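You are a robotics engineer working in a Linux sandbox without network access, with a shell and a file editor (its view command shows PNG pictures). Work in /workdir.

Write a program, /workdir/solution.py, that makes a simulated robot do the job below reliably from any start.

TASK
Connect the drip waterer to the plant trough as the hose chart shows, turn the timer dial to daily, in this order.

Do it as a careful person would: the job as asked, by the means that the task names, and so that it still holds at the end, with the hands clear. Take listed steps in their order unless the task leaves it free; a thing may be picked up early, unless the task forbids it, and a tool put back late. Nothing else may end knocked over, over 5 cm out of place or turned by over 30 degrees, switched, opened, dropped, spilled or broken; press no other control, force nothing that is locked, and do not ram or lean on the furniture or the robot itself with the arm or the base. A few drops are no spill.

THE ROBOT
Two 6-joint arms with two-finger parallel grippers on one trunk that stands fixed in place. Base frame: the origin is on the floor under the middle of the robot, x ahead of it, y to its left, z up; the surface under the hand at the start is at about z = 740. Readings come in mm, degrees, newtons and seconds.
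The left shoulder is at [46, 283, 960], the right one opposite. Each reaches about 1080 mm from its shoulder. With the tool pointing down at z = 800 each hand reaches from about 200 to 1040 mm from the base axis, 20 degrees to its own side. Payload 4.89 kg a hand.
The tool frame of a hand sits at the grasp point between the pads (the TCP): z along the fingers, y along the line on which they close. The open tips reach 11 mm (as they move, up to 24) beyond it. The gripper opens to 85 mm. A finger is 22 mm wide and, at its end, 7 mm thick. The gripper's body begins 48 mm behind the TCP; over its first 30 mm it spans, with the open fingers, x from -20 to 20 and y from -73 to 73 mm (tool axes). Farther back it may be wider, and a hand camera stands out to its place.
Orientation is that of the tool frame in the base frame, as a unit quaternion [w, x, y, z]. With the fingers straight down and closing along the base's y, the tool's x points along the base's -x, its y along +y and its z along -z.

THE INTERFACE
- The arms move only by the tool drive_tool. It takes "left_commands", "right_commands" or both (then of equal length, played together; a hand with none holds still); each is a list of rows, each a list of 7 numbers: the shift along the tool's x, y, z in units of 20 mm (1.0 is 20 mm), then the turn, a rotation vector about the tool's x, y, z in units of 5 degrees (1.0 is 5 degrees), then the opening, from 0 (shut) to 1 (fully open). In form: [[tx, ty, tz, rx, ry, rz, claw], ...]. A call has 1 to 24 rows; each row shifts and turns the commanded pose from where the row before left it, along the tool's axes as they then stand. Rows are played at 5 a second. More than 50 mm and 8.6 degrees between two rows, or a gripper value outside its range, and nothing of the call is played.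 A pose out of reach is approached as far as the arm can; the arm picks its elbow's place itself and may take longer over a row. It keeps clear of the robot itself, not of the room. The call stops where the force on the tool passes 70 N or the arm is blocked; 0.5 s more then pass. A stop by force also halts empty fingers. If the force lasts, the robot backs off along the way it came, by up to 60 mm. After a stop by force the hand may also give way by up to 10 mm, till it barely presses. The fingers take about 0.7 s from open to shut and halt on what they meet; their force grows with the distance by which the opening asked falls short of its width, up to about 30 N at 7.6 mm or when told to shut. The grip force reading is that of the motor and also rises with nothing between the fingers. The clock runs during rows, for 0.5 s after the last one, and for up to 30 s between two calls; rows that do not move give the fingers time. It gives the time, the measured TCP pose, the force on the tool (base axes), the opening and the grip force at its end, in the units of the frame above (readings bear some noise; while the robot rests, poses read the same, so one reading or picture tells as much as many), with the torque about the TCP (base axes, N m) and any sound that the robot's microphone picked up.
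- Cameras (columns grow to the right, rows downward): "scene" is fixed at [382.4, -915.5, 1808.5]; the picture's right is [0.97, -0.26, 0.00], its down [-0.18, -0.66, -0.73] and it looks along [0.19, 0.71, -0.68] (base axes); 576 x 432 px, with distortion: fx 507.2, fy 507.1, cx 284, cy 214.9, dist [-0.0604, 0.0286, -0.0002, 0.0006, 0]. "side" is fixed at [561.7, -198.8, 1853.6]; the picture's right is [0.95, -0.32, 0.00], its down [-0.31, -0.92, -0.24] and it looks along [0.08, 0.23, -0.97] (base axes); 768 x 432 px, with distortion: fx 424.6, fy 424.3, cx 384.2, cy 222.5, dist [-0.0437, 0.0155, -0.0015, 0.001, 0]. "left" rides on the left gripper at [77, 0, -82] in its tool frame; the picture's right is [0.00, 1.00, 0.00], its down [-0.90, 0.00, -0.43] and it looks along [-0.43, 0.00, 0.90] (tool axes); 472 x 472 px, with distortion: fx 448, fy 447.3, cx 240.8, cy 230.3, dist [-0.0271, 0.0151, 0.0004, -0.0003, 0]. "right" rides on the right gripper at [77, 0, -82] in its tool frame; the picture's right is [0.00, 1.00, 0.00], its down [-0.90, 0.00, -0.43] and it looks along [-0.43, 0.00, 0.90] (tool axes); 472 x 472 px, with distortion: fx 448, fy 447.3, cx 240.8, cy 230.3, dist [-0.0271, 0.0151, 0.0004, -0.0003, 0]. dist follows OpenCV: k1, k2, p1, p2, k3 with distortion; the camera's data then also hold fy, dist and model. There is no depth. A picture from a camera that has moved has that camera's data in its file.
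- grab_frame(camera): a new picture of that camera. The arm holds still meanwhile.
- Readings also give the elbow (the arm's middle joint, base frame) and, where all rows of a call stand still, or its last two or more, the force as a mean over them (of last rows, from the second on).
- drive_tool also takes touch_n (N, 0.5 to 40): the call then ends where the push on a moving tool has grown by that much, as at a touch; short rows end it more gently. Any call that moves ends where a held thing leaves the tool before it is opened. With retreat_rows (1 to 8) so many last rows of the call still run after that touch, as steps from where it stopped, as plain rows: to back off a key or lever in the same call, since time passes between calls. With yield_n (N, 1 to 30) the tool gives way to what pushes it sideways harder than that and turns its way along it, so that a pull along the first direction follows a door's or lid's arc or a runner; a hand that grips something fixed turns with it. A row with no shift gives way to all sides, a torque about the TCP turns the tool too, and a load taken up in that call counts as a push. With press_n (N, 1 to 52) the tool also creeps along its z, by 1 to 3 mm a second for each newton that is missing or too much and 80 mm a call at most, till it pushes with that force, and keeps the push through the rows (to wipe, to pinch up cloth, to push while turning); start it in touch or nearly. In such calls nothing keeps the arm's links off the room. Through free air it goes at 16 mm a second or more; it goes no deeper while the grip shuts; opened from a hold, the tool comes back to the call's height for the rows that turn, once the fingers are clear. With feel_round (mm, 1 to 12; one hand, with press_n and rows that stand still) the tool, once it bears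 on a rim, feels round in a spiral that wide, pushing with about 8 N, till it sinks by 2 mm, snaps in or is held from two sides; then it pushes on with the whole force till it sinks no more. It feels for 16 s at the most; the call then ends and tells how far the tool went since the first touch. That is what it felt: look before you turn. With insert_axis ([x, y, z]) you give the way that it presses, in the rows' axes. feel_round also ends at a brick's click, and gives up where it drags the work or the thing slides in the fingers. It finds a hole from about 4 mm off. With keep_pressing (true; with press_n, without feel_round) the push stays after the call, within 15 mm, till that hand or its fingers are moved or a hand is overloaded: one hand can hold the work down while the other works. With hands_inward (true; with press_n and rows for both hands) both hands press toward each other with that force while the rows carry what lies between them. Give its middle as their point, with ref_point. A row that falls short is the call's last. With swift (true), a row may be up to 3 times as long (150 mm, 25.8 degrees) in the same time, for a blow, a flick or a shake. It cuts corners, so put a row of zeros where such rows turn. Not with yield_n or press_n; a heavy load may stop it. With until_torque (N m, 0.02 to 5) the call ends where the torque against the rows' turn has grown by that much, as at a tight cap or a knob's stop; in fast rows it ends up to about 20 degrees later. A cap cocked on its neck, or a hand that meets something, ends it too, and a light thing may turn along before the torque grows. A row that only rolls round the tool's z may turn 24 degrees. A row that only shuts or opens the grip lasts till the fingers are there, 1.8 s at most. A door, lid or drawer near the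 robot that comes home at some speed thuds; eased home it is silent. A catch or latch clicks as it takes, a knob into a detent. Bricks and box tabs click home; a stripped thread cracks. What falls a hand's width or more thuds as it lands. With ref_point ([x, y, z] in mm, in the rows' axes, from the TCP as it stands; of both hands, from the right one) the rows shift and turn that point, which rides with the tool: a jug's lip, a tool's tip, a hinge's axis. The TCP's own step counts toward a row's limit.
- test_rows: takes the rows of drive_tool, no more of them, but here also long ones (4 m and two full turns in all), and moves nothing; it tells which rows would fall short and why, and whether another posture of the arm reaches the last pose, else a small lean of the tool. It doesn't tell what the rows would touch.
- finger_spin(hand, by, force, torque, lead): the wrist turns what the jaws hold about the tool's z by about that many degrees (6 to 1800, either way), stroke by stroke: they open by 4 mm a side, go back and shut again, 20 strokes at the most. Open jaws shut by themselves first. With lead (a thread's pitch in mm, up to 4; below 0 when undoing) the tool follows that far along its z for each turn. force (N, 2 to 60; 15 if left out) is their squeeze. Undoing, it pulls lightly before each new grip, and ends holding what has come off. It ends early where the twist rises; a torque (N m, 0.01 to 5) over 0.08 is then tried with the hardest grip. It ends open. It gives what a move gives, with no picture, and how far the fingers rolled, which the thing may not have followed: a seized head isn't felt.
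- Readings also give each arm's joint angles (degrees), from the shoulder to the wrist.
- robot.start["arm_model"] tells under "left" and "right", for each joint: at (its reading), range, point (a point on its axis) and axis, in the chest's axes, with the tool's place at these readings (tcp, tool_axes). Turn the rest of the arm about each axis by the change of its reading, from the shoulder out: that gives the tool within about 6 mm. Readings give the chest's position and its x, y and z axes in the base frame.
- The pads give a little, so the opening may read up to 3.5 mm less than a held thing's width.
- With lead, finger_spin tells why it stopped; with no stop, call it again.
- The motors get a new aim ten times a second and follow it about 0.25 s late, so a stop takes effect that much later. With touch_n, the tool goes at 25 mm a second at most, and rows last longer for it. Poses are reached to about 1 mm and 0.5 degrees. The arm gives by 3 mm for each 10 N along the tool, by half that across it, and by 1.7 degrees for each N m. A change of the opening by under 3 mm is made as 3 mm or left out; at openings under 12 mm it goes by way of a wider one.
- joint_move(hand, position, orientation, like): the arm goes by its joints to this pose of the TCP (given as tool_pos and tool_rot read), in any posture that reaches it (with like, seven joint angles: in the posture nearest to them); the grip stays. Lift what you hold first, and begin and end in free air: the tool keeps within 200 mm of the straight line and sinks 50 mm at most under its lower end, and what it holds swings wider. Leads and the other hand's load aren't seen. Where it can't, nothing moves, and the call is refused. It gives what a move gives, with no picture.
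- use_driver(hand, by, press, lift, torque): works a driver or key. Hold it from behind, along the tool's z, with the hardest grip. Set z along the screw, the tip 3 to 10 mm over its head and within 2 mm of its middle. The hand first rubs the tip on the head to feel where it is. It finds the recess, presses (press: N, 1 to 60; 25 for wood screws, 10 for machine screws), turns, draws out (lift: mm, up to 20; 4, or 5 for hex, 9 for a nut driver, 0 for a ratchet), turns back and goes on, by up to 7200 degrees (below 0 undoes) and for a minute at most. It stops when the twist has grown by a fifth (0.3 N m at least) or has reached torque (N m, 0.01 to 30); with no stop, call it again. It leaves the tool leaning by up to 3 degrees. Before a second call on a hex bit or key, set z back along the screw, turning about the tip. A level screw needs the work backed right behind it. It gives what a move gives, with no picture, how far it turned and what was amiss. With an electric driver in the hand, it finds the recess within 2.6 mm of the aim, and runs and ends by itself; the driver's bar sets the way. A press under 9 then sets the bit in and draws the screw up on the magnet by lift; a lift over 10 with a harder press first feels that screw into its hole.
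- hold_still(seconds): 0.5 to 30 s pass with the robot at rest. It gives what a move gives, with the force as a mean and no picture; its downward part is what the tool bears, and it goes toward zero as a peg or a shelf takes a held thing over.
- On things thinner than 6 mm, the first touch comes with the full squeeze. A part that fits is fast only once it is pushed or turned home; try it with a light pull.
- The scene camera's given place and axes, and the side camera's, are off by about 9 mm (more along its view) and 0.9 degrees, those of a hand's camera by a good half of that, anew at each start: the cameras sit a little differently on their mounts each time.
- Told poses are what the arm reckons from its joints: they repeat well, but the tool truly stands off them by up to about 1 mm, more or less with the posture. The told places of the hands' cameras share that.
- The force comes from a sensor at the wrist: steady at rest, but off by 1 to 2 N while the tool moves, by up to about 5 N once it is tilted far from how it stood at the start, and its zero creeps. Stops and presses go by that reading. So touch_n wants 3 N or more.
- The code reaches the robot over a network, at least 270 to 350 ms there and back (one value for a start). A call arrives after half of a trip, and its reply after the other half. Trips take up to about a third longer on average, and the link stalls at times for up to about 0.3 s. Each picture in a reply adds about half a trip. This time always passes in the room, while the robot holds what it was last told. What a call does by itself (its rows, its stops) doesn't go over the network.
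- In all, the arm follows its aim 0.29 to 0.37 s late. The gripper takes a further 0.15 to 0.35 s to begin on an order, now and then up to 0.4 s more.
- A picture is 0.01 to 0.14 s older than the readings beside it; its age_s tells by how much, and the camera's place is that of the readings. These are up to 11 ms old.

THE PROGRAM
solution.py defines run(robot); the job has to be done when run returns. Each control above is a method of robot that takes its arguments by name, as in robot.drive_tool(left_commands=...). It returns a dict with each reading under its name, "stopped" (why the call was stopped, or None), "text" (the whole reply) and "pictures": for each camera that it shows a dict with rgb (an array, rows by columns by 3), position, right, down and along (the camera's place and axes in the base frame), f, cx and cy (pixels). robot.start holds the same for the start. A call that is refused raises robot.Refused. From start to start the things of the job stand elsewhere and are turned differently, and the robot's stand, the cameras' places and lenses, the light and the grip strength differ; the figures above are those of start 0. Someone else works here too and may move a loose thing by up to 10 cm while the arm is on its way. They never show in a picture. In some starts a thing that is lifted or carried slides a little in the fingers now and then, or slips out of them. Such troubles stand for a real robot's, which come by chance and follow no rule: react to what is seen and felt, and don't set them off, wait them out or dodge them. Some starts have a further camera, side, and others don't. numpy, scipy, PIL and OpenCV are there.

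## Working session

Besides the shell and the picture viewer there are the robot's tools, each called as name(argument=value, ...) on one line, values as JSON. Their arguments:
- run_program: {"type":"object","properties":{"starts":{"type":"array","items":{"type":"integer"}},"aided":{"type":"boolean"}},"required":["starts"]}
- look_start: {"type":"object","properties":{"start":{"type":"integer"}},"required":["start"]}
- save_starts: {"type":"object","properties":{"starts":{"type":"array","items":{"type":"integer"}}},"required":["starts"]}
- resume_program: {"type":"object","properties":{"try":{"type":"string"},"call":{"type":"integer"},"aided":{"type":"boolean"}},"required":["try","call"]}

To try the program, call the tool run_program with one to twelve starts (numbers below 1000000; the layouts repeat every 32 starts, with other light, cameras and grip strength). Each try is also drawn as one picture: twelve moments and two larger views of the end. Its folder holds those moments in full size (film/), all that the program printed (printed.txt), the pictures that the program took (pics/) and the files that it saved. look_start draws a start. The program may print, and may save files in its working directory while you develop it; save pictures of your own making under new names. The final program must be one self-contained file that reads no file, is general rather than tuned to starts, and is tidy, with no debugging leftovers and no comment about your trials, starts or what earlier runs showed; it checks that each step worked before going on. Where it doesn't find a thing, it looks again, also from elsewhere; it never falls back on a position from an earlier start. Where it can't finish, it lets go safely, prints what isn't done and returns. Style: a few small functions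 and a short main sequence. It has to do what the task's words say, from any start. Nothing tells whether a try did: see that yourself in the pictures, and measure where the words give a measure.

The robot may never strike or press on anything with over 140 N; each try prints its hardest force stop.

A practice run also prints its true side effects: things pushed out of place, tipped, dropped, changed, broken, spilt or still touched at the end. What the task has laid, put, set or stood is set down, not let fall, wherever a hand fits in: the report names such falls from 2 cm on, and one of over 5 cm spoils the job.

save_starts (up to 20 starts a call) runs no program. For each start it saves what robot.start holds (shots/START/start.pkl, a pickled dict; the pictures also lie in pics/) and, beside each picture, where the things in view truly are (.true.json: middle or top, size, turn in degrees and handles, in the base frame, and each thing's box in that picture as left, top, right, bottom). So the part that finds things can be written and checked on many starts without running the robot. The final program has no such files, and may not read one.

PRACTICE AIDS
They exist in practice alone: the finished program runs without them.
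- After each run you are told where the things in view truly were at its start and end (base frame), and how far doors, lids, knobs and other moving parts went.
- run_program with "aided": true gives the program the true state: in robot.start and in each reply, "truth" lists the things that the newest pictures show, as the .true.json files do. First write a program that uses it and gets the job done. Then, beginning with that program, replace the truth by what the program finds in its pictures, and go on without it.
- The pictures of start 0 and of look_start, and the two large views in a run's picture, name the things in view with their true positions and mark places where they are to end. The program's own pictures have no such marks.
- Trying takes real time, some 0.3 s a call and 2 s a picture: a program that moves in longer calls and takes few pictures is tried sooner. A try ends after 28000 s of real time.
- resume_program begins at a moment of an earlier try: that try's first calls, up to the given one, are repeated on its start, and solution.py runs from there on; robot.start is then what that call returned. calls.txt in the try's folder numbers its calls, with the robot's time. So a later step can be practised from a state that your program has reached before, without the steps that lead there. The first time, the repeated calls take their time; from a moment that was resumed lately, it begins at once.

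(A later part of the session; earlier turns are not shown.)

```bash
cd /workdir && wc -l main.py && sed -n 1,420p main.py
```

```text
1289 main.py
"""Connects the drip waterer to the plant trough as the hose chart shows, then sets the timer to daily.

Lengths are in mm and angles in degrees. A hand's pose is [x, y, z, heading, tilt, roll]: the point between
its finger tips, the level direction it faces (its camera trails behind), how far the fingers point that
way and how far the hand leans to its right. Hands and things on the bench have the axes ahead, left and up.
"""
import itertools
from collections import Counter
from dataclasses import dataclass, field

import cv2
import numpy as np
from scipy.optimize import least_squares, minimize
from scipy.spatial import cKDTree
from scipy.spatial.transform import Rotation

CHART = {"yellow": ("LOW", "IVY"), "red": ("MID", "FERN"), "blue": ("HIGH", "MOSS")}
PORTS = {"LOW": 62.0, "MID": 0.0, "HIGH": -62.0, "FERN": 95.0, "MOSS": 0.0, "IVY": -95.0}  # left of the middle
PAINTS = {"red": (-1, 9, 0.40), "yellow": (51, 12, 0.42), "blue": (222, 12, 0.38),
          "green": (139, 15, 0.22), "clay": (17, 7, 0.30)}  # hue, its tolerance, least saturation

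BENCH = 740.0
PORT_HEIGHT = 38.0
DIAL = np.array([42.0, 24.0, 149.0])  # top of the dial's bar, from the foot of the waterer's face
RADIUS = 7.5  # of a connector's body
NOSE_TIP, BODY_FRONT = 25.5, 12.5  # ahead of a connector's middle
HOSE_RADIUS = 3.2
TIP = 24.0  # finger tips beyond the TCP
WIDE, NARROW = 85.0, 25.0  # openings for looking and for reaching down
FINGERS = 18.0  # room that the two fingers take beside the opening
CARRY = BENCH + 51.0  # tips pass over plugged connectors
SAFE = BENCH + 185.0  # tips pass over the waterer and the plants
EDGE = 275.0  # about so far before the devices the bench ends
UP = np.array([0.0, 0.0, 1.0])


class Trouble(Exception):
    """A step did not work out."""


MISHAPS = (Trouble, ValueError, IndexError, cv2.error)  # a fit can also fail on a poor picture


# ---------------------------------------------------------------- geometry

def axes_of(heading):
    return Rotation.from_euler("z", heading, degrees=True).as_matrix()


def pose_at(point, heading, tilt=0.0, roll=0.0):
    return np.r_[point, heading, tilt, roll]


def hand_axes(pose):
    return Rotation.from_euler("ZX", pose[[3, 5]], degrees=True).as_matrix()


def tool_axes(poses):
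    return Rotation.from_euler("ZXY", poses[..., [3, 5, 4]] * [1, 1, -1] + [0, 0, 180], degrees=True).as_matrix()


def wrist_of(pose):
    return pose[:3] - 266 * tool_axes(pose)[:, 2]


def bearing(vector):
    return np.degrees(np.arctan2(vector[1], vector[0]))


def wrap(angle, about=0.0, period=360.0):
    return (angle - about + period / 2) % period - period / 2 + about


def shifted(pose, ahead=0.0, left=0.0, up=0.0):
    return np.r_[pose[:3] + hand_axes(pose) @ [ahead, left, up], pose[3:]]


def displaced(pose, shift, turn=0.0):
    """The pose, moved over the bench and turned about the upright."""
    return pose + np.r_[shift[:2], 0, turn, 0, 0]


def at_height(pose, z):
    return np.r_[pose[:2], z, pose[3:]]


def kept_off(pose, point, least):
    """The pose, moved away from the point if it is nearer than this."""
    offset = pose[:2] - point
    return displaced(pose, offset * max(least / np.hypot(*offset) - 1, 0))


def steps_along(path, stride, swing):
    """The poses after the first of a path, cut into steps of at most this length and turn."""
    steps = []
    for a, b in zip(path, path[1:]):
        count = int(np.ceil(max(np.linalg.norm((b - a)[:3]) / stride, np.linalg.norm((b - a)[3:]) / swing)))
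        steps += list(np.linspace(a, b, count + 1)[1:])
    return np.array(steps or path[-1:])


def corners(box):
    return np.array(list(itertools.product(*box)), float)


def box_distance(points, box):
    box = np.asarray(box, float)
    beyond = np.maximum(box[:, 0] - points, points - box[:, 1])
    return np.linalg.norm(np.maximum(beyond, 0), axis=-1) + np.minimum(beyond.max(-1), 0)


def prism(*sections):
    """Corners of an eight-sided bar along the first axis, from (place, half width) pairs."""
    angles = np.radians(np.arange(22.5, 360, 45))
    ring = np.c_[np.zeros(8), np.cos(angles), np.sin(angles)] / np.cos(angles[0])
    return np.vstack([ring * half + [place, 0, 0] for place, half in sections])


def connector_edges():
    """Rows of points on the edges of a connector that show from above and behind."""
    rings = prism((NOSE_TIP, 2.75), (BODY_FRONT, RADIUS), (-11.5, RADIUS), (-13.5, 5.6), (-23.5, 3.9)).reshape(-1, 8, 3)
    ends = [(ring[i], ring[i + 1]) for ring in rings for i in range(3)] + list(zip(rings[1, :4], rings[2, :4]))
    return np.array([np.linspace(a, b, 11)[2:-2] for a, b in ends])


def gripper_shell():
    """Points on the half opened gripper and its camera, from the finger tips, in tool axes."""
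    pad = 19.0
    profiles = [[(11, pad + 7, 0), (11, pad + 14, -7), (11, pad + 14, -36), (15, pad + 31, -44), (12, 69, -92),
                 (12, 69, -104), (27, 30, -126), (27, 30, -230)],
                [(11, pad, 0), (18, 20, -62), (20, 20, -104), (38, 0, -126), (38, 0, -230)]]
    shell = [np.linspace(a, b, 6) * [x, y, 1] for line in profiles for a, b in zip(line, line[1:])
             for x in (1, -1) for y in (1, -1)]
    return np.vstack(shell + [corners([(-56, -44), (-16, 16), (-150, -108)]),
                              corners([(66, 88, 100), (-17, 17), (-140, -110)])])


CONNECTOR = (prism((-14.5, 6.0), (-13.0, RADIUS), (BODY_FRONT, RADIUS)), prism((-24.5, 3.6), (-14.0, 4.4)))
EDGES, SHELL = connector_edges(), gripper_shell()


@dataclass
class Device:
    """The waterer or the trough. Its origin is the foot of the middle of the face with the ports."""
    name: str
    paint: str
    painted: list  # boxes whose outline shows the paint
    solids: list  # boxes to keep clear of
    ports: dict  # hose colour: port name
    place: np.ndarray = None  # x, y, heading
    outward: float = 1.0  # 1 if it stands left of the other device, else -1
    clicked: set = field(default_factory=set)
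    tries: Counter = field(default_factory=Counter)  # per hose colour
    misses: Counter = field(default_factory=Counter)  # failed tries in a row
    failed: dict = field(default_factory=lambda: {colour: [] for colour in CHART})  # grasps since the last shift

    def world(self, points, place=None):
        x, y, heading = self.place if place is None else place
        return np.asarray(points, float) @ axes_of(heading).T + [x, y, BENCH]

    def local(self, points):
        return (points - self.world([0, 0, 0])) @ axes_of(self.place[2])

    def port(self, colour, out=0.0, place=None):
        return self.world([-out, PORTS[self.ports[colour]], PORT_HEIGHT], place)

    def distance(self, points):
        plugs = [[(-60, 0), PORTS[self.ports[colour]] + np.array([-8, 8]), (0, 46)] for colour in self.clicked]
        local = self.local(points)
        return np.min([box_distance(local, box) for box in self.solids + plugs], axis=0)


def make_devices():
    waterer = Device("waterer", "green", [[(2, 108), (-98, 98), (130, 131)]],
                     [[(0, 110), (-100, 100), (-50, 130)], [(21, 63), (3, 45), (0, 150)]],
                     {colour: names[0] for colour, names in CHART.items()})
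    trough = Device("trough", "clay", [[(3, 113), (-150, 150), (0, 85)], [(0, 116), (-153, 153), (85, 95)]],
                    [[(-3, 113), (-153, 153), (-50, 96)], [(12, 113), (-150, 150), (0, 140)],
                     [(28, 113), (-150, 150), (0, 151)]],
                    {colour: names[1] for colour, names in CHART.items()})
    return waterer, trough


def other_than(device, devices):
    return next(other for other in devices if other is not device)


def bench_heading(devices):
    """The way from the robot's side of the bench to the devices."""
    first, second = (device.place[:2] for device in devices)
    return wrap(bearing(first - second) + 90, bearing(first + second), 180.0)


def depth(points, devices):
    """How far the points lie before the line through the devices' faces."""
    return (devices[0].place[:2] - points[..., :2]) @ axes_of(bench_heading(devices))[:2, 0]


def beside(points, devices):
    """How far the points lie beyond the devices' outer sides, along the bench."""
    along = axes_of(bench_heading(devices))[:2, 1]
    return np.max([(points[..., :2] - device.place[:2]) @ along * device.outward - device.solids[0][1][1]
                   for device in devices], axis=0)


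def clearance(poses, devices):
    """The least distance of the gripper from the devices over these poses."""
    poses = np.atleast_2d(poses)
    points = (tool_axes(poses) @ SHELL.T).transpose(0, 2, 1) + poses[:, None, :3]
    return min(device.distance(points).min() for device in devices)


def finger_room(pose, obstacles, span=NARROW + FINGERS, gap=0.0):
    """The distance of the nearest obstacle point from the patch of bench that the fingers span, less a gap."""
    local = np.abs((obstacles - pose[:3]) @ axes_of(pose[3]))[:, :2]
    return box_distance(local, [(-12, 12), ((gap or -span) / 2, span / 2)]).min(initial=100.0)


# ---------------------------------------------------------------- seeing

class View:
    """A picture with its camera, corrected by the camera's error on its mount."""

    def __init__(self, picture, mount=np.zeros(6), opening=None):
        self.picture, self.opening = picture, opening
        told = np.array([picture["right"], picture["down"], picture["along"]], float)
        self.place = np.asarray(picture["position"], float) + mount[:3] @ told
        self.axes = Rotation.from_rotvec(mount[3:], degrees=True).as_matrix() @ told
        self.focal = np.array([picture["f"], picture.get("fy", picture["f"])], float)
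        self.centre = np.array([picture["cx"], picture["cy"]], float)
        self.distortion = np.asarray(picture.get("dist", np.zeros(5)), float)
        self.hsv = None

    def project(self, points):
        seen = (np.asarray(points, float) - self.place) @ self.axes.T
        x, y = np.moveaxis(np.clip(seen[..., :2] / np.maximum(seen[..., 2:], 1.0), -4, 4), -1, 0)
        k1, k2, p1, p2, k3 = self.distortion
        r2 = np.minimum(x * x + y * y, 1.5)
        scale = 1 + r2 * (k1 + r2 * (k2 + r2 * k3))
        return np.stack([x * scale + 2 * p1 * x * y + p2 * (r2 + 2 * x * x),
                         y * scale + 2 * p2 * x * y + p1 * (r2 + 2 * y * y)], -1) * self.focal + self.centre

    def cast(self, pixels, z):
        """Where the pixels' rays meet the level plane at this height."""
        flat = (np.asarray(pixels, float).reshape(-1, 1, 2) - self.centre) / self.focal
        if not len(flat):
            return np.zeros((0, 3))
        flat = cv2.undistortPoints(flat, np.eye(3), self.distortion).reshape(-1, 2)
        rays = np.c_[flat, np.ones(len(flat))] @ self.axes
        return self.place + rays * ((z - self.place[2]) / np.minimum(rays[:, 2:], -1e-3))

    def mask(self, paint, saturation=None):
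        """Pixels of this paint, after balancing the light on the picture's grey parts."""
        if self.hsv is None:
            rgb = cv2.GaussianBlur(self.picture["rgb"].astype(np.float32), (0, 0), 0.6) + 1
            top = rgb.max(2)
            grey = rgb[(np.ptp(rgb, axis=2) < 0.27 * top) & (top > 60) & (top < 250)]
            cast = 3 * np.median(grey / grey.sum(1, keepdims=True), axis=0) if len(grey) else np.ones(3)
            self.hsv = cv2.cvtColor((rgb / cast / 255).astype(np.float32), cv2.COLOR_RGB2HSV)
        hue, tolerance, least = PAINTS[paint]
        return ((np.abs(wrap(self.hsv[..., 0] - hue)) < tolerance) & (self.hsv[..., 1] > (saturation or least))
                & (self.hsv[..., 2] > 0.1)).astype(np.uint8)

    def shows(self, pixels, margin=3):
        """Which pixels lie within the picture and off the hand's own fingers."""
        column, row = np.moveaxis(np.asarray(pixels, float), -1, 0)
        rows, columns = self.picture["rgb"].shape[:2]
        inside = (np.minimum(column, row) >= margin) & (column < columns - margin) & (row < rows - margin)
        if self.opening is None:
            return inside
        gap = 3.3 * self.opening / 2 - 25 + np.maximum(row - 400, 0) * 0.5 * (self.opening > 60)
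        return inside & ((row < (285 if self.opening > 60 else 255)) | (np.abs(column - self.centre[0]) < gap))

    def covered(self, points):
        """The mask of the convex outline of these points."""
        mask = np.zeros(self.picture["rgb"].shape[:2], np.uint8)
        return cv2.fillConvexPoly(mask, cv2.convexHull(np.round(self.project(points)).astype(np.int32)), 1)

    def fill(self, paint, points):
        """The share of the outline of these points that shows the paint, if only palely."""
        covered = self.covered(points)
        return (self.mask(paint, 0.3) & covered).sum() / max(covered.sum(), 1)

    def sample(self, points):
        """The brightness at a grid of points."""
        pixels = self.project(points).astype(np.float32)
        return cv2.remap(self.picture["rgb"].astype(np.float32).mean(2), pixels, None, cv2.INTER_LINEAR)


def beyond_outline(pixels, vertices):
    """The pixels' signed distance from the convex outline of the vertices."""
    hull = vertices[cv2.convexHull(vertices.astype(np.float32), returnPoints=False).ravel()]
    edges = np.roll(hull, -1, axis=0) - hull
    normals = edges[:, ::-1] * [1, -1] / np.maximum(np.linalg.norm(edges, axis=1, keepdims=True), 1e-9)
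    return (pixels @ normals.T - (hull * normals).sum(1)).max(1)


def fit_outline(view, edge, solids, start, spread):
    """Fits the outline of solids(values) to a mask's edge pixels, gently held to the start by the spread.

    Where the view may be cut off, the pixels only have to lie within the outline.
    Returns the values and which of the pixels agree with them."""
    floor = np.where(view.shows(edge), -np.inf, 0)

    def misfit(values):
        return np.maximum(np.min([beyond_outline(edge, view.project(s)) for s in solids(values)], axis=0) + 0.5, floor)

    def residuals(change, scale):
        error = misfit(start + change * spread)
        return np.r_[np.sign(error) * scale * np.sqrt(np.log1p((error / scale) ** 2)) / 2, change]

    change = np.zeros(len(start))
    for scale in (8.0, 1.2):
        change = least_squares(residuals, change, args=(scale,), max_nfev=40, xtol=1e-4, ftol=1e-4).x
    return start + change * spread, np.abs(misfit(start + change * spread)) < 2.5


def blobs(mask, least):
    """The edge pixels of the mask's blobs of at least this area, the largest first."""
    contours = cv2.findContours(mask, cv2.RETR_EXTERNAL, cv2.CHAIN_APPROX_NONE)[0]
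    contours = sorted((c for c in contours if cv2.contourArea(c) >= least), key=cv2.contourArea, reverse=True)
    return [contour[:, 0].astype(float) for contour in contours]


def paint_blobs(view, device):
    return blobs(cv2.morphologyEx(view.mask(device.paint), cv2.MORPH_OPEN, np.ones((2, 2), np.uint8)), 60)


def footprint(view, edge, device):
    """The middle and the area of a blob, taken to lie at the height of the device's paint."""
    z = BENCH + np.mean([box[2] for box in device.painted])
    moments = cv2.moments(cv2.convexHull(view.cast(edge, z)[:, :2].astype(np.float32)))
    area = max(moments["m00"], 1e-6)
    return np.array([moments["m10"], moments["m01"]]) / area, area


def likely_spots(views, device):
    """Places within reach where the pictures show the device's paint, the best match in size first."""
    size = np.prod(np.ptp(device.painted[-1], axis=1)[:2]) * (1 + np.ptp(np.array(device.painted)[:, 2]) / 200)
    spots = [footprint(view, edge, device) for view in views for edge in paint_blobs(view, device)]
    spots = [(abs(np.log(area / size)), spot) for spot, area in spots if spot[0] > 300 and np.hypot(*spot) < 1200]
    return [spot for misfit, spot in sorted(spots, key=lambda item: item[0]) if misfit < 2]


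def locate_device(view, device):
    """Updates the device's place from its outline; false where the picture does not bear it out."""
    edges = paint_blobs(view, device)
    if not edges:
        return False
    edge = edges[0][beyond_outline(edges[0], edges[0]) > -1.5]
    if view.shows(edge).sum() < 150:
        return False
    shape = np.vstack([corners(box) for box in device.painted])
    middle = footprint(view, edges[0], device)[0]
    headings = device.place[2] + np.array([0, -35, 35])
    for start in [device.place] + [np.r_[middle - 55 * axes_of(h)[:2, 0], h] for h in headings]:
        place, agree = fit_outline(view, edge, lambda p: [device.world(shape + p[3] * UP, p[:3])], np.r_[start, 0],
                                   np.array([30.0, 30.0, 15.0, 1.0]))
        if agree[view.shows(edge)].mean() > 0.7:
            print('   locate', device.name, place.round(1), 'moved', (place[:3] - device.place).round(1), round(agree.mean(), 2), len(edge))  #D
            device.place = place[:3]
            return True
    print('   locate FAILED', device.name, round(agree.mean(), 2))  #D
    return False


def find_hole(view, device, colour, reach):
    """The pixel of a port's open hole within reach of its expected place, or None."""
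    grain, half = 0.4, 14
    span = np.arange(-half - int(reach / grain), half + int(reach / grain) + 1) * grain
    face = np.stack(np.meshgrid(span, span), -1) @ axes_of(device.place[2])[:, 1:].T + device.port(colour)
    patch = view.sample(face)
    radius = np.hypot(*np.mgrid[-half:half + 1, -half:half + 1]) * grain
    match = cv2.matchTemplate(patch, np.clip((radius - 3.0) / 1.5, 0, 1).astype(np.float32), cv2.TM_CCOEFF_NORMED)
    row, column = np.unravel_index(np.argmax(match), match.shape)
    found = patch[row:row + 2 * half + 1, column:column + 2 * half + 1]
    dark, light = found[radius < 2].mean(), np.median(found[(radius > 5) & (radius < 6.5)])
    print('   hole', device.ports[colour], round(float(match.max()), 2), round(float(dark / max(light, 1)), 2), span[[column + half, row + half]].round(1))  #D
    points = face[row:row + 2 * half + 1, column:column + 2 * half + 1]
    if match.max() < 0.7 or dark >= 0.65 * light or found.min() <= 0:
        return None
    weight = np.clip(0.75 * light + 0.25 * dark - found, 0, 0.5 * (light - dark)) * (radius < 5.2)
    return view.project((points * weight[..., None]).sum((0, 1)) / weight.sum())


def bench_mask(view, colour, devices):
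    """Pixels of a hose's colour that lie before or beside the devices, not on the chart or on the floor."""
    mask = view.mask(colour)
    for device in devices:
        mask &= 1 - view.covered(device.world(np.vstack([corners(box) for box in device.solids]).clip([-9, -999, 0])))
    points, labels = view.cast(np.c_[columns, rows], BENCH), cv2.connectedComponents(mask)[1][rows, columns]
    mask[rows, columns] = np.isin(labels, labels[beside(points, devices) < 170]) & (depth(points, devices) > -130)
    return mask


def hose_points(view, mask):
    rows, columns = np.nonzero(cv2.morphologyEx(mask, cv2.MORPH_OPEN, np.ones((2, 2), np.uint8)))
    return view.cast(np.c_[columns, rows], BENCH + HOSE_RADIUS)


def connector_solids(middle, heading, pitch=0.0):
    axes = Rotation.from_euler("ZY", [heading, -pitch], degrees=True).as_matrix()
    return [solid @ axes.T + middle for solid in CONNECTOR]


def connector_edge(view, mask, middle, heading, slack):
    """The mask's edge pixels round a connector's body."""
    edge = np.vstack([np.zeros((0, 2))] + blobs(mask, 20))
    body = view.project(connector_solids(middle, heading)[0])
    return edge[beyond_outline(edge, body) < slack * view.focal[0] / np.linalg.norm(middle - view.place)]


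def find_connectors(view, mask):
    """Connectors that lie on the bench, as (x, y, heading of the nose): thick ends of the hose."""
    z = BENCH + RADIUS
    points = view.cast(np.c_[columns, rows], z)
    thickness = np.zeros(mask.shape, np.float32)
    thickness[rows, columns] = (points - view.place) @ view.axes[2] / view.focal[0]
```

```bash
cd /workdir && sed -n 420,860p main.py
```

```text
    thickness[rows, columns] = (points - view.place) @ view.axes[2] / view.focal[0]
    thickness *= cv2.distanceTransform(mask, cv2.DIST_L2, cv2.DIST_MASK_PRECISE) - 0.5
    found = []
    for core in blobs((thickness > 5.2).astype(np.uint8), 0):
        core = view.cast(core, z)
        middle = core.mean(0)
        distance = np.linalg.norm(points - middle, axis=1)
        tail = points[(distance > 21) & (distance < 32)]
        if len(tail) < 10 or np.linalg.norm(core - middle, axis=1).max() > 17:
            continue
        start = np.r_[middle[:2], bearing(middle - tail.mean(0))]
        edge = connector_edge(view, mask, middle, start[2], 6.0)
        if len(edge) < 20:
            continue
        place, agree = fit_outline(view, edge, lambda p: connector_solids([*p[:2], z], p[2]), start,
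                                   np.array([5.0, 5.0, 20.0]))
        body = connector_solids([*place[:2], z], place[2])[0]
        filled = mask[view.covered(body) > 0].mean() if view.shows(view.project(body), 0).all() else 0
        print('   connector', place.round(1), round(agree.mean(), 2), round(float(filled), 2))  #D
        if agree.mean() > 0.65 and filled > 0.75:
            found.append((agree.mean() * filled, place))
    places = [place for _, place in sorted(found, key=lambda item: -item[0])]
    return [place for rank, place in enumerate(places) if all(np.hypot(*(place - p)[:2]) > 35 for p in places[:rank])]


def held_connector(view, pose, colour, expected):
    """How a connector sits in the fingers: its middle ahead, left and up of the tips, and its pitch.

    It is fitted by the contrast across its edges, as its glossy sides mirror the colours round it."""
    image = cv2.GaussianBlur(np.sqrt(view.picture["rgb"].astype(np.float32)), (0, 0), 0.6)
    weights = np.r_[[0.5] * 3, [1.5] * 3, np.ones(len(EDGES) - 6)]  # the port's hole can pass for the nose

    def fit(seats):
        seats = np.atleast_2d(seats)
        pitched = Rotation.from_euler("y", -seats[:, 3:], degrees=True).as_matrix()
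        points = np.einsum("sij,epj->sepi", pitched, EDGES) + seats[:, None, None, :3]
        pixels = view.project(points @ hand_axes(pose).T + pose[:3])
        across = (pixels[:, :, -1:] - pixels[:, :, :1])[..., ::-1] * [1, -1]
        across /= np.linalg.norm(across, axis=-1, keepdims=True)
        sides = [cv2.remap(image, side.reshape(len(seats), -1, 2).astype(np.float32), None, cv2.INTER_LINEAR)
                 for side in (pixels + across, pixels - across)]
        contrast = np.linalg.norm((sides[0] - sides[1]).reshape(*pixels.shape[:3], 3).mean(2), axis=-1)
        return np.average(np.log1p(contrast), 1, weights) - (((seats - expected) / [25, 15, 10, 55]) ** 2).sum(1)

    grid = corners([np.arange(-8, 8, 0.25), np.arange(-3, 3.5, 0.5), [0], np.arange(-18, 19, 2)]) + expected
    start = grid[np.argmax(fit(grid))]
    simplex = start + np.vstack([np.zeros(4), np.diag([0.3, 0.3, 0.3, 1.0])])
    best = minimize(lambda seat: -fit(seat)[0], start, method="Nelder-Mead", options={"initial_simplex": simplex})
    body = connector_solids(shifted(pose, *best.x[:3])[:3], pose[3], best.x[3])[0]
    print('   held', colour, 'expected', expected.round(1), 'seat', best.x.round(1), round(-best.fun, 2), round(float(np.median(fit(grid))), 2), view.fill(colour, body).round(2))  #D
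    if view.fill(colour, body) < 0.45 or -best.fun < 0.4:
        raise Trouble(f"the {colour} connector does not sit straight in the fingers")
    return best.x


def in_port(view, device, colour):
    """Whether the hose's connector shows at its port; where that is out of sight, whether it has clicked."""
    body = connector_solids(device.port(colour, BODY_FRONT + 2), device.place[2])[0]
    print('   in_port', colour, view.shows(view.project(body)).all(), view.fill(colour, body).round(2))  #D
    return view.fill(colour, body) > 0.5 or (colour in device.clicked and not view.shows(view.project(body)).all())


def dial_setting(view, waterer):
    """The dial's middle, and how far its red mark is turned clockwise from OFF."""
    top = waterer.world(DIAL)
    near = view.covered(top + prism((0, 27))[:, [1, 2, 0]])
    marks = blobs(view.mask("red") & near, 30)
    if not marks:
        raise Trouble("the dial's mark is not in sight")
    middle, sides, angle = cv2.minAreaRect(view.cast(marks[0], top[2])[:, :2].astype(np.float32))
    pointing = wrap(angle + 90 * (sides[1] > sides[0]), bearing(middle - top[:2]), 180.0)
    print('   dial', (np.r_[middle, top[2]] - top) @ axes_of(pointing), sides, wrap(waterer.place[2] + 90 - pointing))  #D
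    return top, wrap(waterer.place[2] + 90 - pointing)


# ---------------------------------------------------------------- moving

class Hand:
    """One arm with its gripper and camera."""

    def __init__(self, robot, side):
        self.robot, self.side, self.reading = robot, side, robot.start
        self.base = (np.array(robot.start["arm_model"][side]["point"][0]) + robot.start["chest position"])[:2]
        self.mount = np.zeros(6)
        self.opening, self.heading = WIDE, 0.0
        self.origin = None  # where it took what it holds
        self.idle = False  # its camera could not be calibrated

    def __getitem__(self, name):
        return np.array(self.reading[f"{self.side}_{name}"], float)

    def axes(self):
        return Rotation.from_quat(np.roll(self["tool_rot"], -1)).as_matrix()

    def pose(self):
        heading, roll, pitch = Rotation.from_matrix(self.axes()).as_euler("ZXY", degrees=True)
        return pose_at(self["tool_pos"] + TIP * self.axes()[:, 2], wrap(heading, self.heading), wrap(180 - pitch), roll)

    def rows(self, steps):
        place, axes, rows = self["tool_pos"], self.axes(), []
        for step, turned in zip(steps, tool_axes(steps)):
            tcp = step[:3] - TIP * turned[:, 2]
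            turn = Rotation.from_matrix(axes.T @ turned).as_rotvec(degrees=True)
            rows.append([*((tcp - place) @ axes / 20).tolist(), *(turn / 5).tolist(), self.opening / WIDE])
            place, axes = tcp, turned
        return rows

    def still(self, count):
        return [[0.0] * 6 + [self.opening / WIDE]] * count

    def drive(self, rows, **options):
        """Plays the rows; returns why they were stopped, or None."""
        for first in range(0, len(rows), 24):
            self.reading = self.robot.drive_tool(**{f"{self.side}_commands": rows[first:first + 24]}, **options)
            extra = [l for l in self.reading['text'].split('\n') if not l.startswith(('left_', 'right_', 'left j', 'right j', 'clock', 'chest', 'stops so'))]  #D
            if extra and ('changed by as much' not in str(extra) or 5 < options.get('touch_n', 0) < 12) and extra != ['heard: snap']: print('      ', self.reading['clock'], self.side, self.pose().round(1), self['wrist_force'], str(extra)[:150])  #D
            if self.reading["stopped"]:
                break
        self.heading = wrap(self.pose()[3], self.heading)
        return self.reading["stopped"]

    def move(self, *path, stride=40.0, swing=7.0, **options):
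        """Goes through the poses in straight lines."""
        steps = steps_along([self.pose(), *path], stride, swing)
        for part in np.array_split(steps, int(np.ceil(len(steps) / 24))):
            rows, self.heading = self.rows(part), part[len(part) // 2, 3]
            stopped = self.drive(rows, **options)
            if stopped:
                raise Trouble(stopped)
        miss = np.abs(self.pose() - path[-1])
        if miss[:3].max() > 6 or miss[3:].max() > 4:
            raise Trouble(f"the {self.side} hand fell short")

    def way_to(self, pose):
        """The way to a pose over the top of all that stands on the bench, and round the arms' bases."""
        rise, above = (at_height(end, max(end[2], SAFE)) for end in (self.pose(), pose))
        leave, arrive = (kept_off(end, self.base * [1, -1], 400.0) for end in (rise, above))
        between = np.linspace(leave, arrive, 2 + min(int(np.hypot(*(arrive - leave)[:2]) / 100), 4))[1:-1]
        return [rise, leave, *map(self.within_reach, between), arrive, above, pose]

    def go(self, pose):
        """Takes the way over the top, and comes down warily."""
        self.move(*self.way_to(pose)[:-1])
        if pose[2] < SAFE:
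            self.move(pose, stride=8.0, touch_n=8)

    def reaches(self, *path):
        """Whether the arm can follow the path with a little reach to spare."""
        path = [path[0], *(displaced(pose, 0.015 * (pose[:2] - self.base)) for pose in path[1:])]
        steps = steps_along([self.pose(), *path], 900.0, 60.0)
        reply = self.robot.test_rows(**{f"{self.side}_commands": self.rows(steps)})
        if f"{self.side} hand would fall short" in reply: print('   test', self.side, np.round(path[-1]), reply['text'].split('(')[1][:70])  #D
        return f"{self.side} hand would fall short" not in reply

    def grip(self, opening):
        self.opening = opening
        self.drive(self.still(2))
        return self["grip_width"]

    def holds(self):
        return self.opening == 0 and self["grip_width"] > 2

    def sink(self, pose):
        """Sinks to the pose, slowly at the end, unless it touches something first; returns the height it got to."""
        near = shifted(pose, up=8)
        steps = [steps_along([self.pose(), near], 4.0, 7.0), steps_along([near, pose], 1.0, 7.0)]
        self.drive(self.rows(np.vstack(steps)), touch_n=4)
        return self.pose()[2]

    def look(self):
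        return View(self.robot.grab_frame(camera=self.side)["pictures"][self.side], self.mount, self.opening)

    def strain(self, point):
        """How far a point lies from where this arm works best."""
        return abs(np.hypot(*(point[:2] - self.base)) - 580)

    def folded(self, pose):
        """Whether, low over the bench, the wrist would come too near to the robot's body."""
        return np.hypot(*(wrist_of(pose)[:2] - self.base)) < 280

    def within_reach(self, pose):
        """The pose, drawn to where the arm is neither stretched out nor folded up."""
        wrist = wrist_of(pose)
        offset = wrist[:2] - self.base
        most = 90 + np.sqrt(max(790 ** 2 - (wrist[2] - 960) ** 2, 0))
        return displaced(pose, offset * (np.clip(np.hypot(*offset), 330, most) / np.hypot(*offset) - 1))

    def make_way(self, *points):
        """Waits high up near its own base, swung outward as far as it takes to be clear of the points."""
        for angle in np.sign(self.base[1]) * np.array([10, 40, 70]):
            pose = shifted(pose_at([*self.base, BENCH + 420], angle), 340)
            if all(np.hypot(*(pose[:2] - point[:2])) > 520 for point in points):
                break
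        if np.linalg.norm((self.pose() - pose)[:3]) > 20:
            self.go(pose)


def hands_for(hands, point):
    return sorted((hand for hand in hands if not hand.idle), key=lambda hand: hand.strain(point))


def clear_for(hand, hands, point):
    for other in hands:
        if other is not hand:
            other.make_way(point, hand.pose())


def look_down(hands, point, heading, tilt=-10.0, height=460.0):
    """A picture from straight above the point by the hand that is best placed, or None if none gets there."""
    pose = pose_at([*point[:2], BENCH + height], heading, tilt)
    pose[:3] += tool_axes(pose) @ [-77, 0, 82 + TIP]
    for hand in hands_for(hands, pose):
        clear_for(hand, hands, pose)
        if hand.reaches(*hand.way_to(hand.within_reach(pose))):
            hand.opening = WIDE
            hand.go(hand.within_reach(pose))
            return hand.look()
    return None


# ---------------------------------------------------------------- finding the things

def search_device(hands, device, spots, heading):
    """Looks at the likely spots, then over the whole bench, till the device is found."""
    sweep = [np.array([x, y]) for x in (650.0, 850.0) for y in (250.0, -100.0, -450.0, -750.0)]
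    spots = spots[:3] + sweep
    for _ in range(16):
        if not spots:
            break
        ahead = axes_of(heading)[:2, 0]
        spot = spots.pop(0)
        view = look_down(hands, spot - 190 * ahead, heading)
        if view is None:
            continue
        device.place = np.r_[spot - 55 * ahead, heading]
        if locate_device(view, device):
            return
        spots = [seen for seen in likely_spots([view], device)[:1] if np.hypot(*(seen - spot)) > 50] + spots
    raise Trouble(f"the {device.name} was not found")


def relocate(hands, view, device, devices):
    """Updates the device's place from the picture; if it is not there, searches for it and breaks off the step."""
    if view is None or not locate_device(view, device):
        spots = likely_spots([view], device)[:1] if view else []
        search_device(hands, device, spots + [device.world([55, 0, 0])[:2]], bench_heading(devices))
        raise Trouble(f"the {device.name} was not where it had been")


def find_devices(robot, hands, devices):
    views = [View(picture) for picture in robot.start["pictures"].values()]
    spots = [likely_spots(views, device) for device in devices]
    heading = 0.0
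    if all(spots):
        first, second = (found[0] for found in spots)
        heading = wrap(bearing(first - second) + 90, bearing(first + second), 180.0)
    for device, found in zip(devices, spots):
        search_device(hands, device, found, heading)
    for device in devices:
        device.outward = -np.sign(device.local(other_than(device, devices).world([0, 0, 0]))[1])


def calibrate(hand, hands, device, devices):
    """Finds how the hand's camera sits on its mount, from several pictures of a device's ports."""
    clear_for(hand, hands, device.place)
    sightings = []
    for turn, out, height, tilt in ((0, 130, 260, 5), (30, 85, 185, 15), (-30, 85, 185, 15), (0, 60, 80, 20)):
        pose = shifted(pose_at(device.world([0, 0, height]), device.place[2] + turn, tilt), -out)
        if clearance(pose, devices) > 25 and hand.reaches(*hand.way_to(pose)):
            hand.go(pose)
            view = hand.look()
            holes = {colour: find_hole(view, device, colour, 20.0) for colour in CHART}
            sightings += [(view.picture, colour, pixel) for colour, pixel in holes.items() if pixel is not None]
    if len(sightings) < 6:
        raise Trouble(f"the ports of the {device.name} were not seen")

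    def residuals(values):
        errors = [View(picture, values[:6]).project(device.port(colour, place=values[6:])) - pixel
                  for picture, colour, pixel in sightings]
        return np.r_[np.ravel(errors) / 0.5, values[:3] / [4, 4, 8], values[3:6] / 0.4]

    fit = least_squares(residuals, np.r_[np.zeros(6), device.place], loss="soft_l1", f_scale=2.0)
    print('CALIB', hand.side, fit.x.round(2), 'was', device.place.round(1), len(sightings), 'rms', np.sqrt(np.mean(fit.fun[:-6] ** 2)).round(2) / 2)  #D
    hand.mount, device.place = fit.x[:6], fit.x[6:]


def prepare(hand, hands, devices):
    """Calibrates a hand at the device on its side. If that fails for one hand, the other works alone."""
    device = max(devices, key=lambda device: device.place[1] * hand.base[1])
    for _ in range(2):
        try:
            return calibrate(hand, hands, device, devices)
        except MISHAPS as trouble:
            print(f"Looking again: {trouble}.")
            search_device(hands, device, [device.world([55, 0, 0])[:2]], bench_heading(devices))
    hand.idle = True
    if all(other.idle for other in hands):
        raise Trouble("neither hand's camera could be calibrated")


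@dataclass
class Hose:
    points: np.ndarray = field(default_factory=lambda: np.zeros((0, 3)))
    end: np.ndarray = None  # x, y and heading of its loose connector on the side in question
    in_port: bool = False


def loose_end(view, mask, colour, device, devices):
    """The connector in the picture that belongs into this device, or None."""
    other = other_than(device, devices)
    ends = find_connectors(view, mask)
    if colour in other.clicked:
        plugged = view.cast(view.project(other.port(colour, BODY_FRONT)), BENCH + RADIUS)[0]
        ends = [end for end in ends if np.hypot(*(end - plugged)[:2]) > 30]
    else:
        ends = [end for end in ends if np.hypot(*(end - device.place)[:2]) < np.hypot(*(end - other.place)[:2]) + 150]
    return min(ends, key=lambda end: np.hypot(*(end - device.place)[:2]), default=None)


def look_before(hands, device, devices, out, aside, turn, tilt):
    """A picture from above the bench before the device, or None."""
    heading = bench_heading(devices)
    point = device.world([0, 0, 0]) + axes_of(heading) @ [-out, aside * device.outward, 0]
    return look_down(hands, point, heading + turn * device.outward, tilt)


def survey(hands, device, devices):
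    """Looks at the device and the hoses before it, from more places while loose ends are missing."""
    view = look_before(hands, device, devices, 160, 40, 0, -10)
    relocate(hands, view, device, devices)
    hoses = {colour: Hose(in_port=in_port(view, device, colour)) for colour in CHART}
    device.clicked = {colour for colour in device.clicked if hoses[colour].in_port}
    loose = [colour for colour in CHART if not hoses[colour].in_port]
    for elsewhere in (None, (130, 90, 90, -5), (230, -80, 0, -15)):
        view = look_before(hands, device, devices, *elsewhere) if elsewhere else view
        for colour, hose in hoses.items() if view else ():
            mask = bench_mask(view, colour, devices)
            hose.points = np.vstack([hose.points, hose_points(view, mask)])
            if colour in loose and hose.end is None:
                hose.end = loose_end(view, mask, colour, device, devices)
        seen = [hoses[colour].end is not None for colour in loose]
        if all(seen) or (elsewhere and any(seen)):
            break
    return hoses


def other_hoses(hoses, colour):
    """The points of the other hoses, with their connectors' dark noses."""
    others = [hose for name, hose in hoses.items() if name != colour]
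    noses = [prism((19, 3), (NOSE_TIP, 3)) @ axes_of(hose.end[2]).T + [*hose.end[:2], BENCH]
             for hose in others if hose.end is not None]
    return np.vstack([hose.points for hose in others] + noses)


# ---------------------------------------------------------------- picking up and carrying

def grasp_pose(place, tilt, about):
    """The pose in which the lowest corner of the fingers meets the bench beside a thing at (x, y, heading)."""
    return pose_at([*place[:2], BENCH + 11 * abs(np.sin(np.radians(tilt)))], wrap(place[2], about), tilt)


def connector_grasp(end, tilt, about):
    return shifted(grasp_pose(end, tilt, about), -3.5)


def look_closely(hand, pose, colour, devices, opening=NARROW):
    """Hovers over a grasp; returns the picture, the mask of this hose and the points of the others."""
    hand.opening = opening
    hand.go(shifted(pose, up=75))
    view = hand.look()
    others = np.vstack([hose_points(view, bench_mask(view, name, devices)) for name in CHART if name != colour])
    return view, bench_mask(view, colour, devices), others


def close_on(hand, least):
    """Shuts the fingers on a connector or a hose, which has to be at least this thick."""
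    hand.origin = hand.pose()
    held = hand.grip(0.0)
    print('   held width', held)  #D
    if not least - 3.5 < held < 2 * RADIUS + 2:
        hand.grip(NARROW + 5)
        raise Trouble("the grasp missed")


def pinch(hand, grasp, least):
    """Feels for the bench, and takes what lies on it between the fingers."""
    hand.move(shifted(grasp, up=17), stride=15.0)
    touched = hand.sink(shifted(grasp, up=-4))
    print('   pinch: touched', round(touched - grasp[2], 1))  #D
    if touched > grasp[2] + 3.5:
        raise Trouble("the fingers came down on something")
    if touched < grasp[2] - 3.3 and least < RADIUS:  # no bench here: the hose droops over its edge
        hand.sink(shifted(grasp, up=-25))
    else:
        hand.move(at_height(grasp, max(touched, grasp[2] - 1) + 1.5))
    close_on(hand, least)


def low_path(hand, start, goal, devices):
    """A way at carrying height that keeps the hand and a held connector clear of the devices, or None."""
    def gap(pose):
        nose = shifted(pose, NOSE_TIP + 3, up=12)[:3]
        return min(clearance(pose, devices), *(device.distance(nose) for device in devices))

    start, goal = (at_height(end, CARRY + 0.25 * abs(end[5])) for end in (start, goal))
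    least = min(12.0, gap(start) - 1, gap(goal) - 1)
    bench = axes_of(bench_heading(devices))[:2, :2]
    lasts = (0, 0), (-40, 0), (-30, 35), (-30, -35), (-70, 50), (-70, -50)
    for last, first in itertools.product(lasts, (0, -30, 30, -60, -110)):
        path = [start, displaced(start, bench @ [first, 0]), displaced(goal, bench @ last), goal]
        if all(not hand.folded(step) and gap(step) > least for step in steps_along(path, 15.0, 8.0)):
            return path
    return None


def carry(hand, goal, devices):
    """Carries a hose low over the others to above the goal, and stops where it snags."""
    path = low_path(hand, hand.pose(), goal, devices)
    if path is None:
        raise Trouble("there is no clear way for the hose")
    hand.move(*path, stride=12.0, swing=5.0, touch_n=9)


def set_down(hand, devices):
    """Sets down what the hand holds and lifts the fingers, spread so that no hose clings to them."""
    pose = hand.pose()
    if hand.holds() and pose[2] > BENCH + 10:
        hand.sink(at_height(pose, grasp_pose(pose, pose[4], 0)[2] + 1.5))
    if hand.opening == 0:
        hand.grip(NARROW)
    low, high = (at_height(pose, max(hand.pose()[2], z)) for z in (BENCH + 30, SAFE))
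    if low[2] < CARRY:
        hand.move(low, stride=15.0)
        hand.grip(np.clip(28 + 2 * clearance(np.linspace(low, high, 8), devices), NARROW, WIDE).item())
    hand.move(high, stride=25.0)


def put_back(hand, devices):
    """Carries what the hand holds back to where it was taken."""
    if hand.holds() and np.hypot(*(hand.pose() - hand.origin)[:2]) > 5:
        carry(hand, hand.origin, devices)
```

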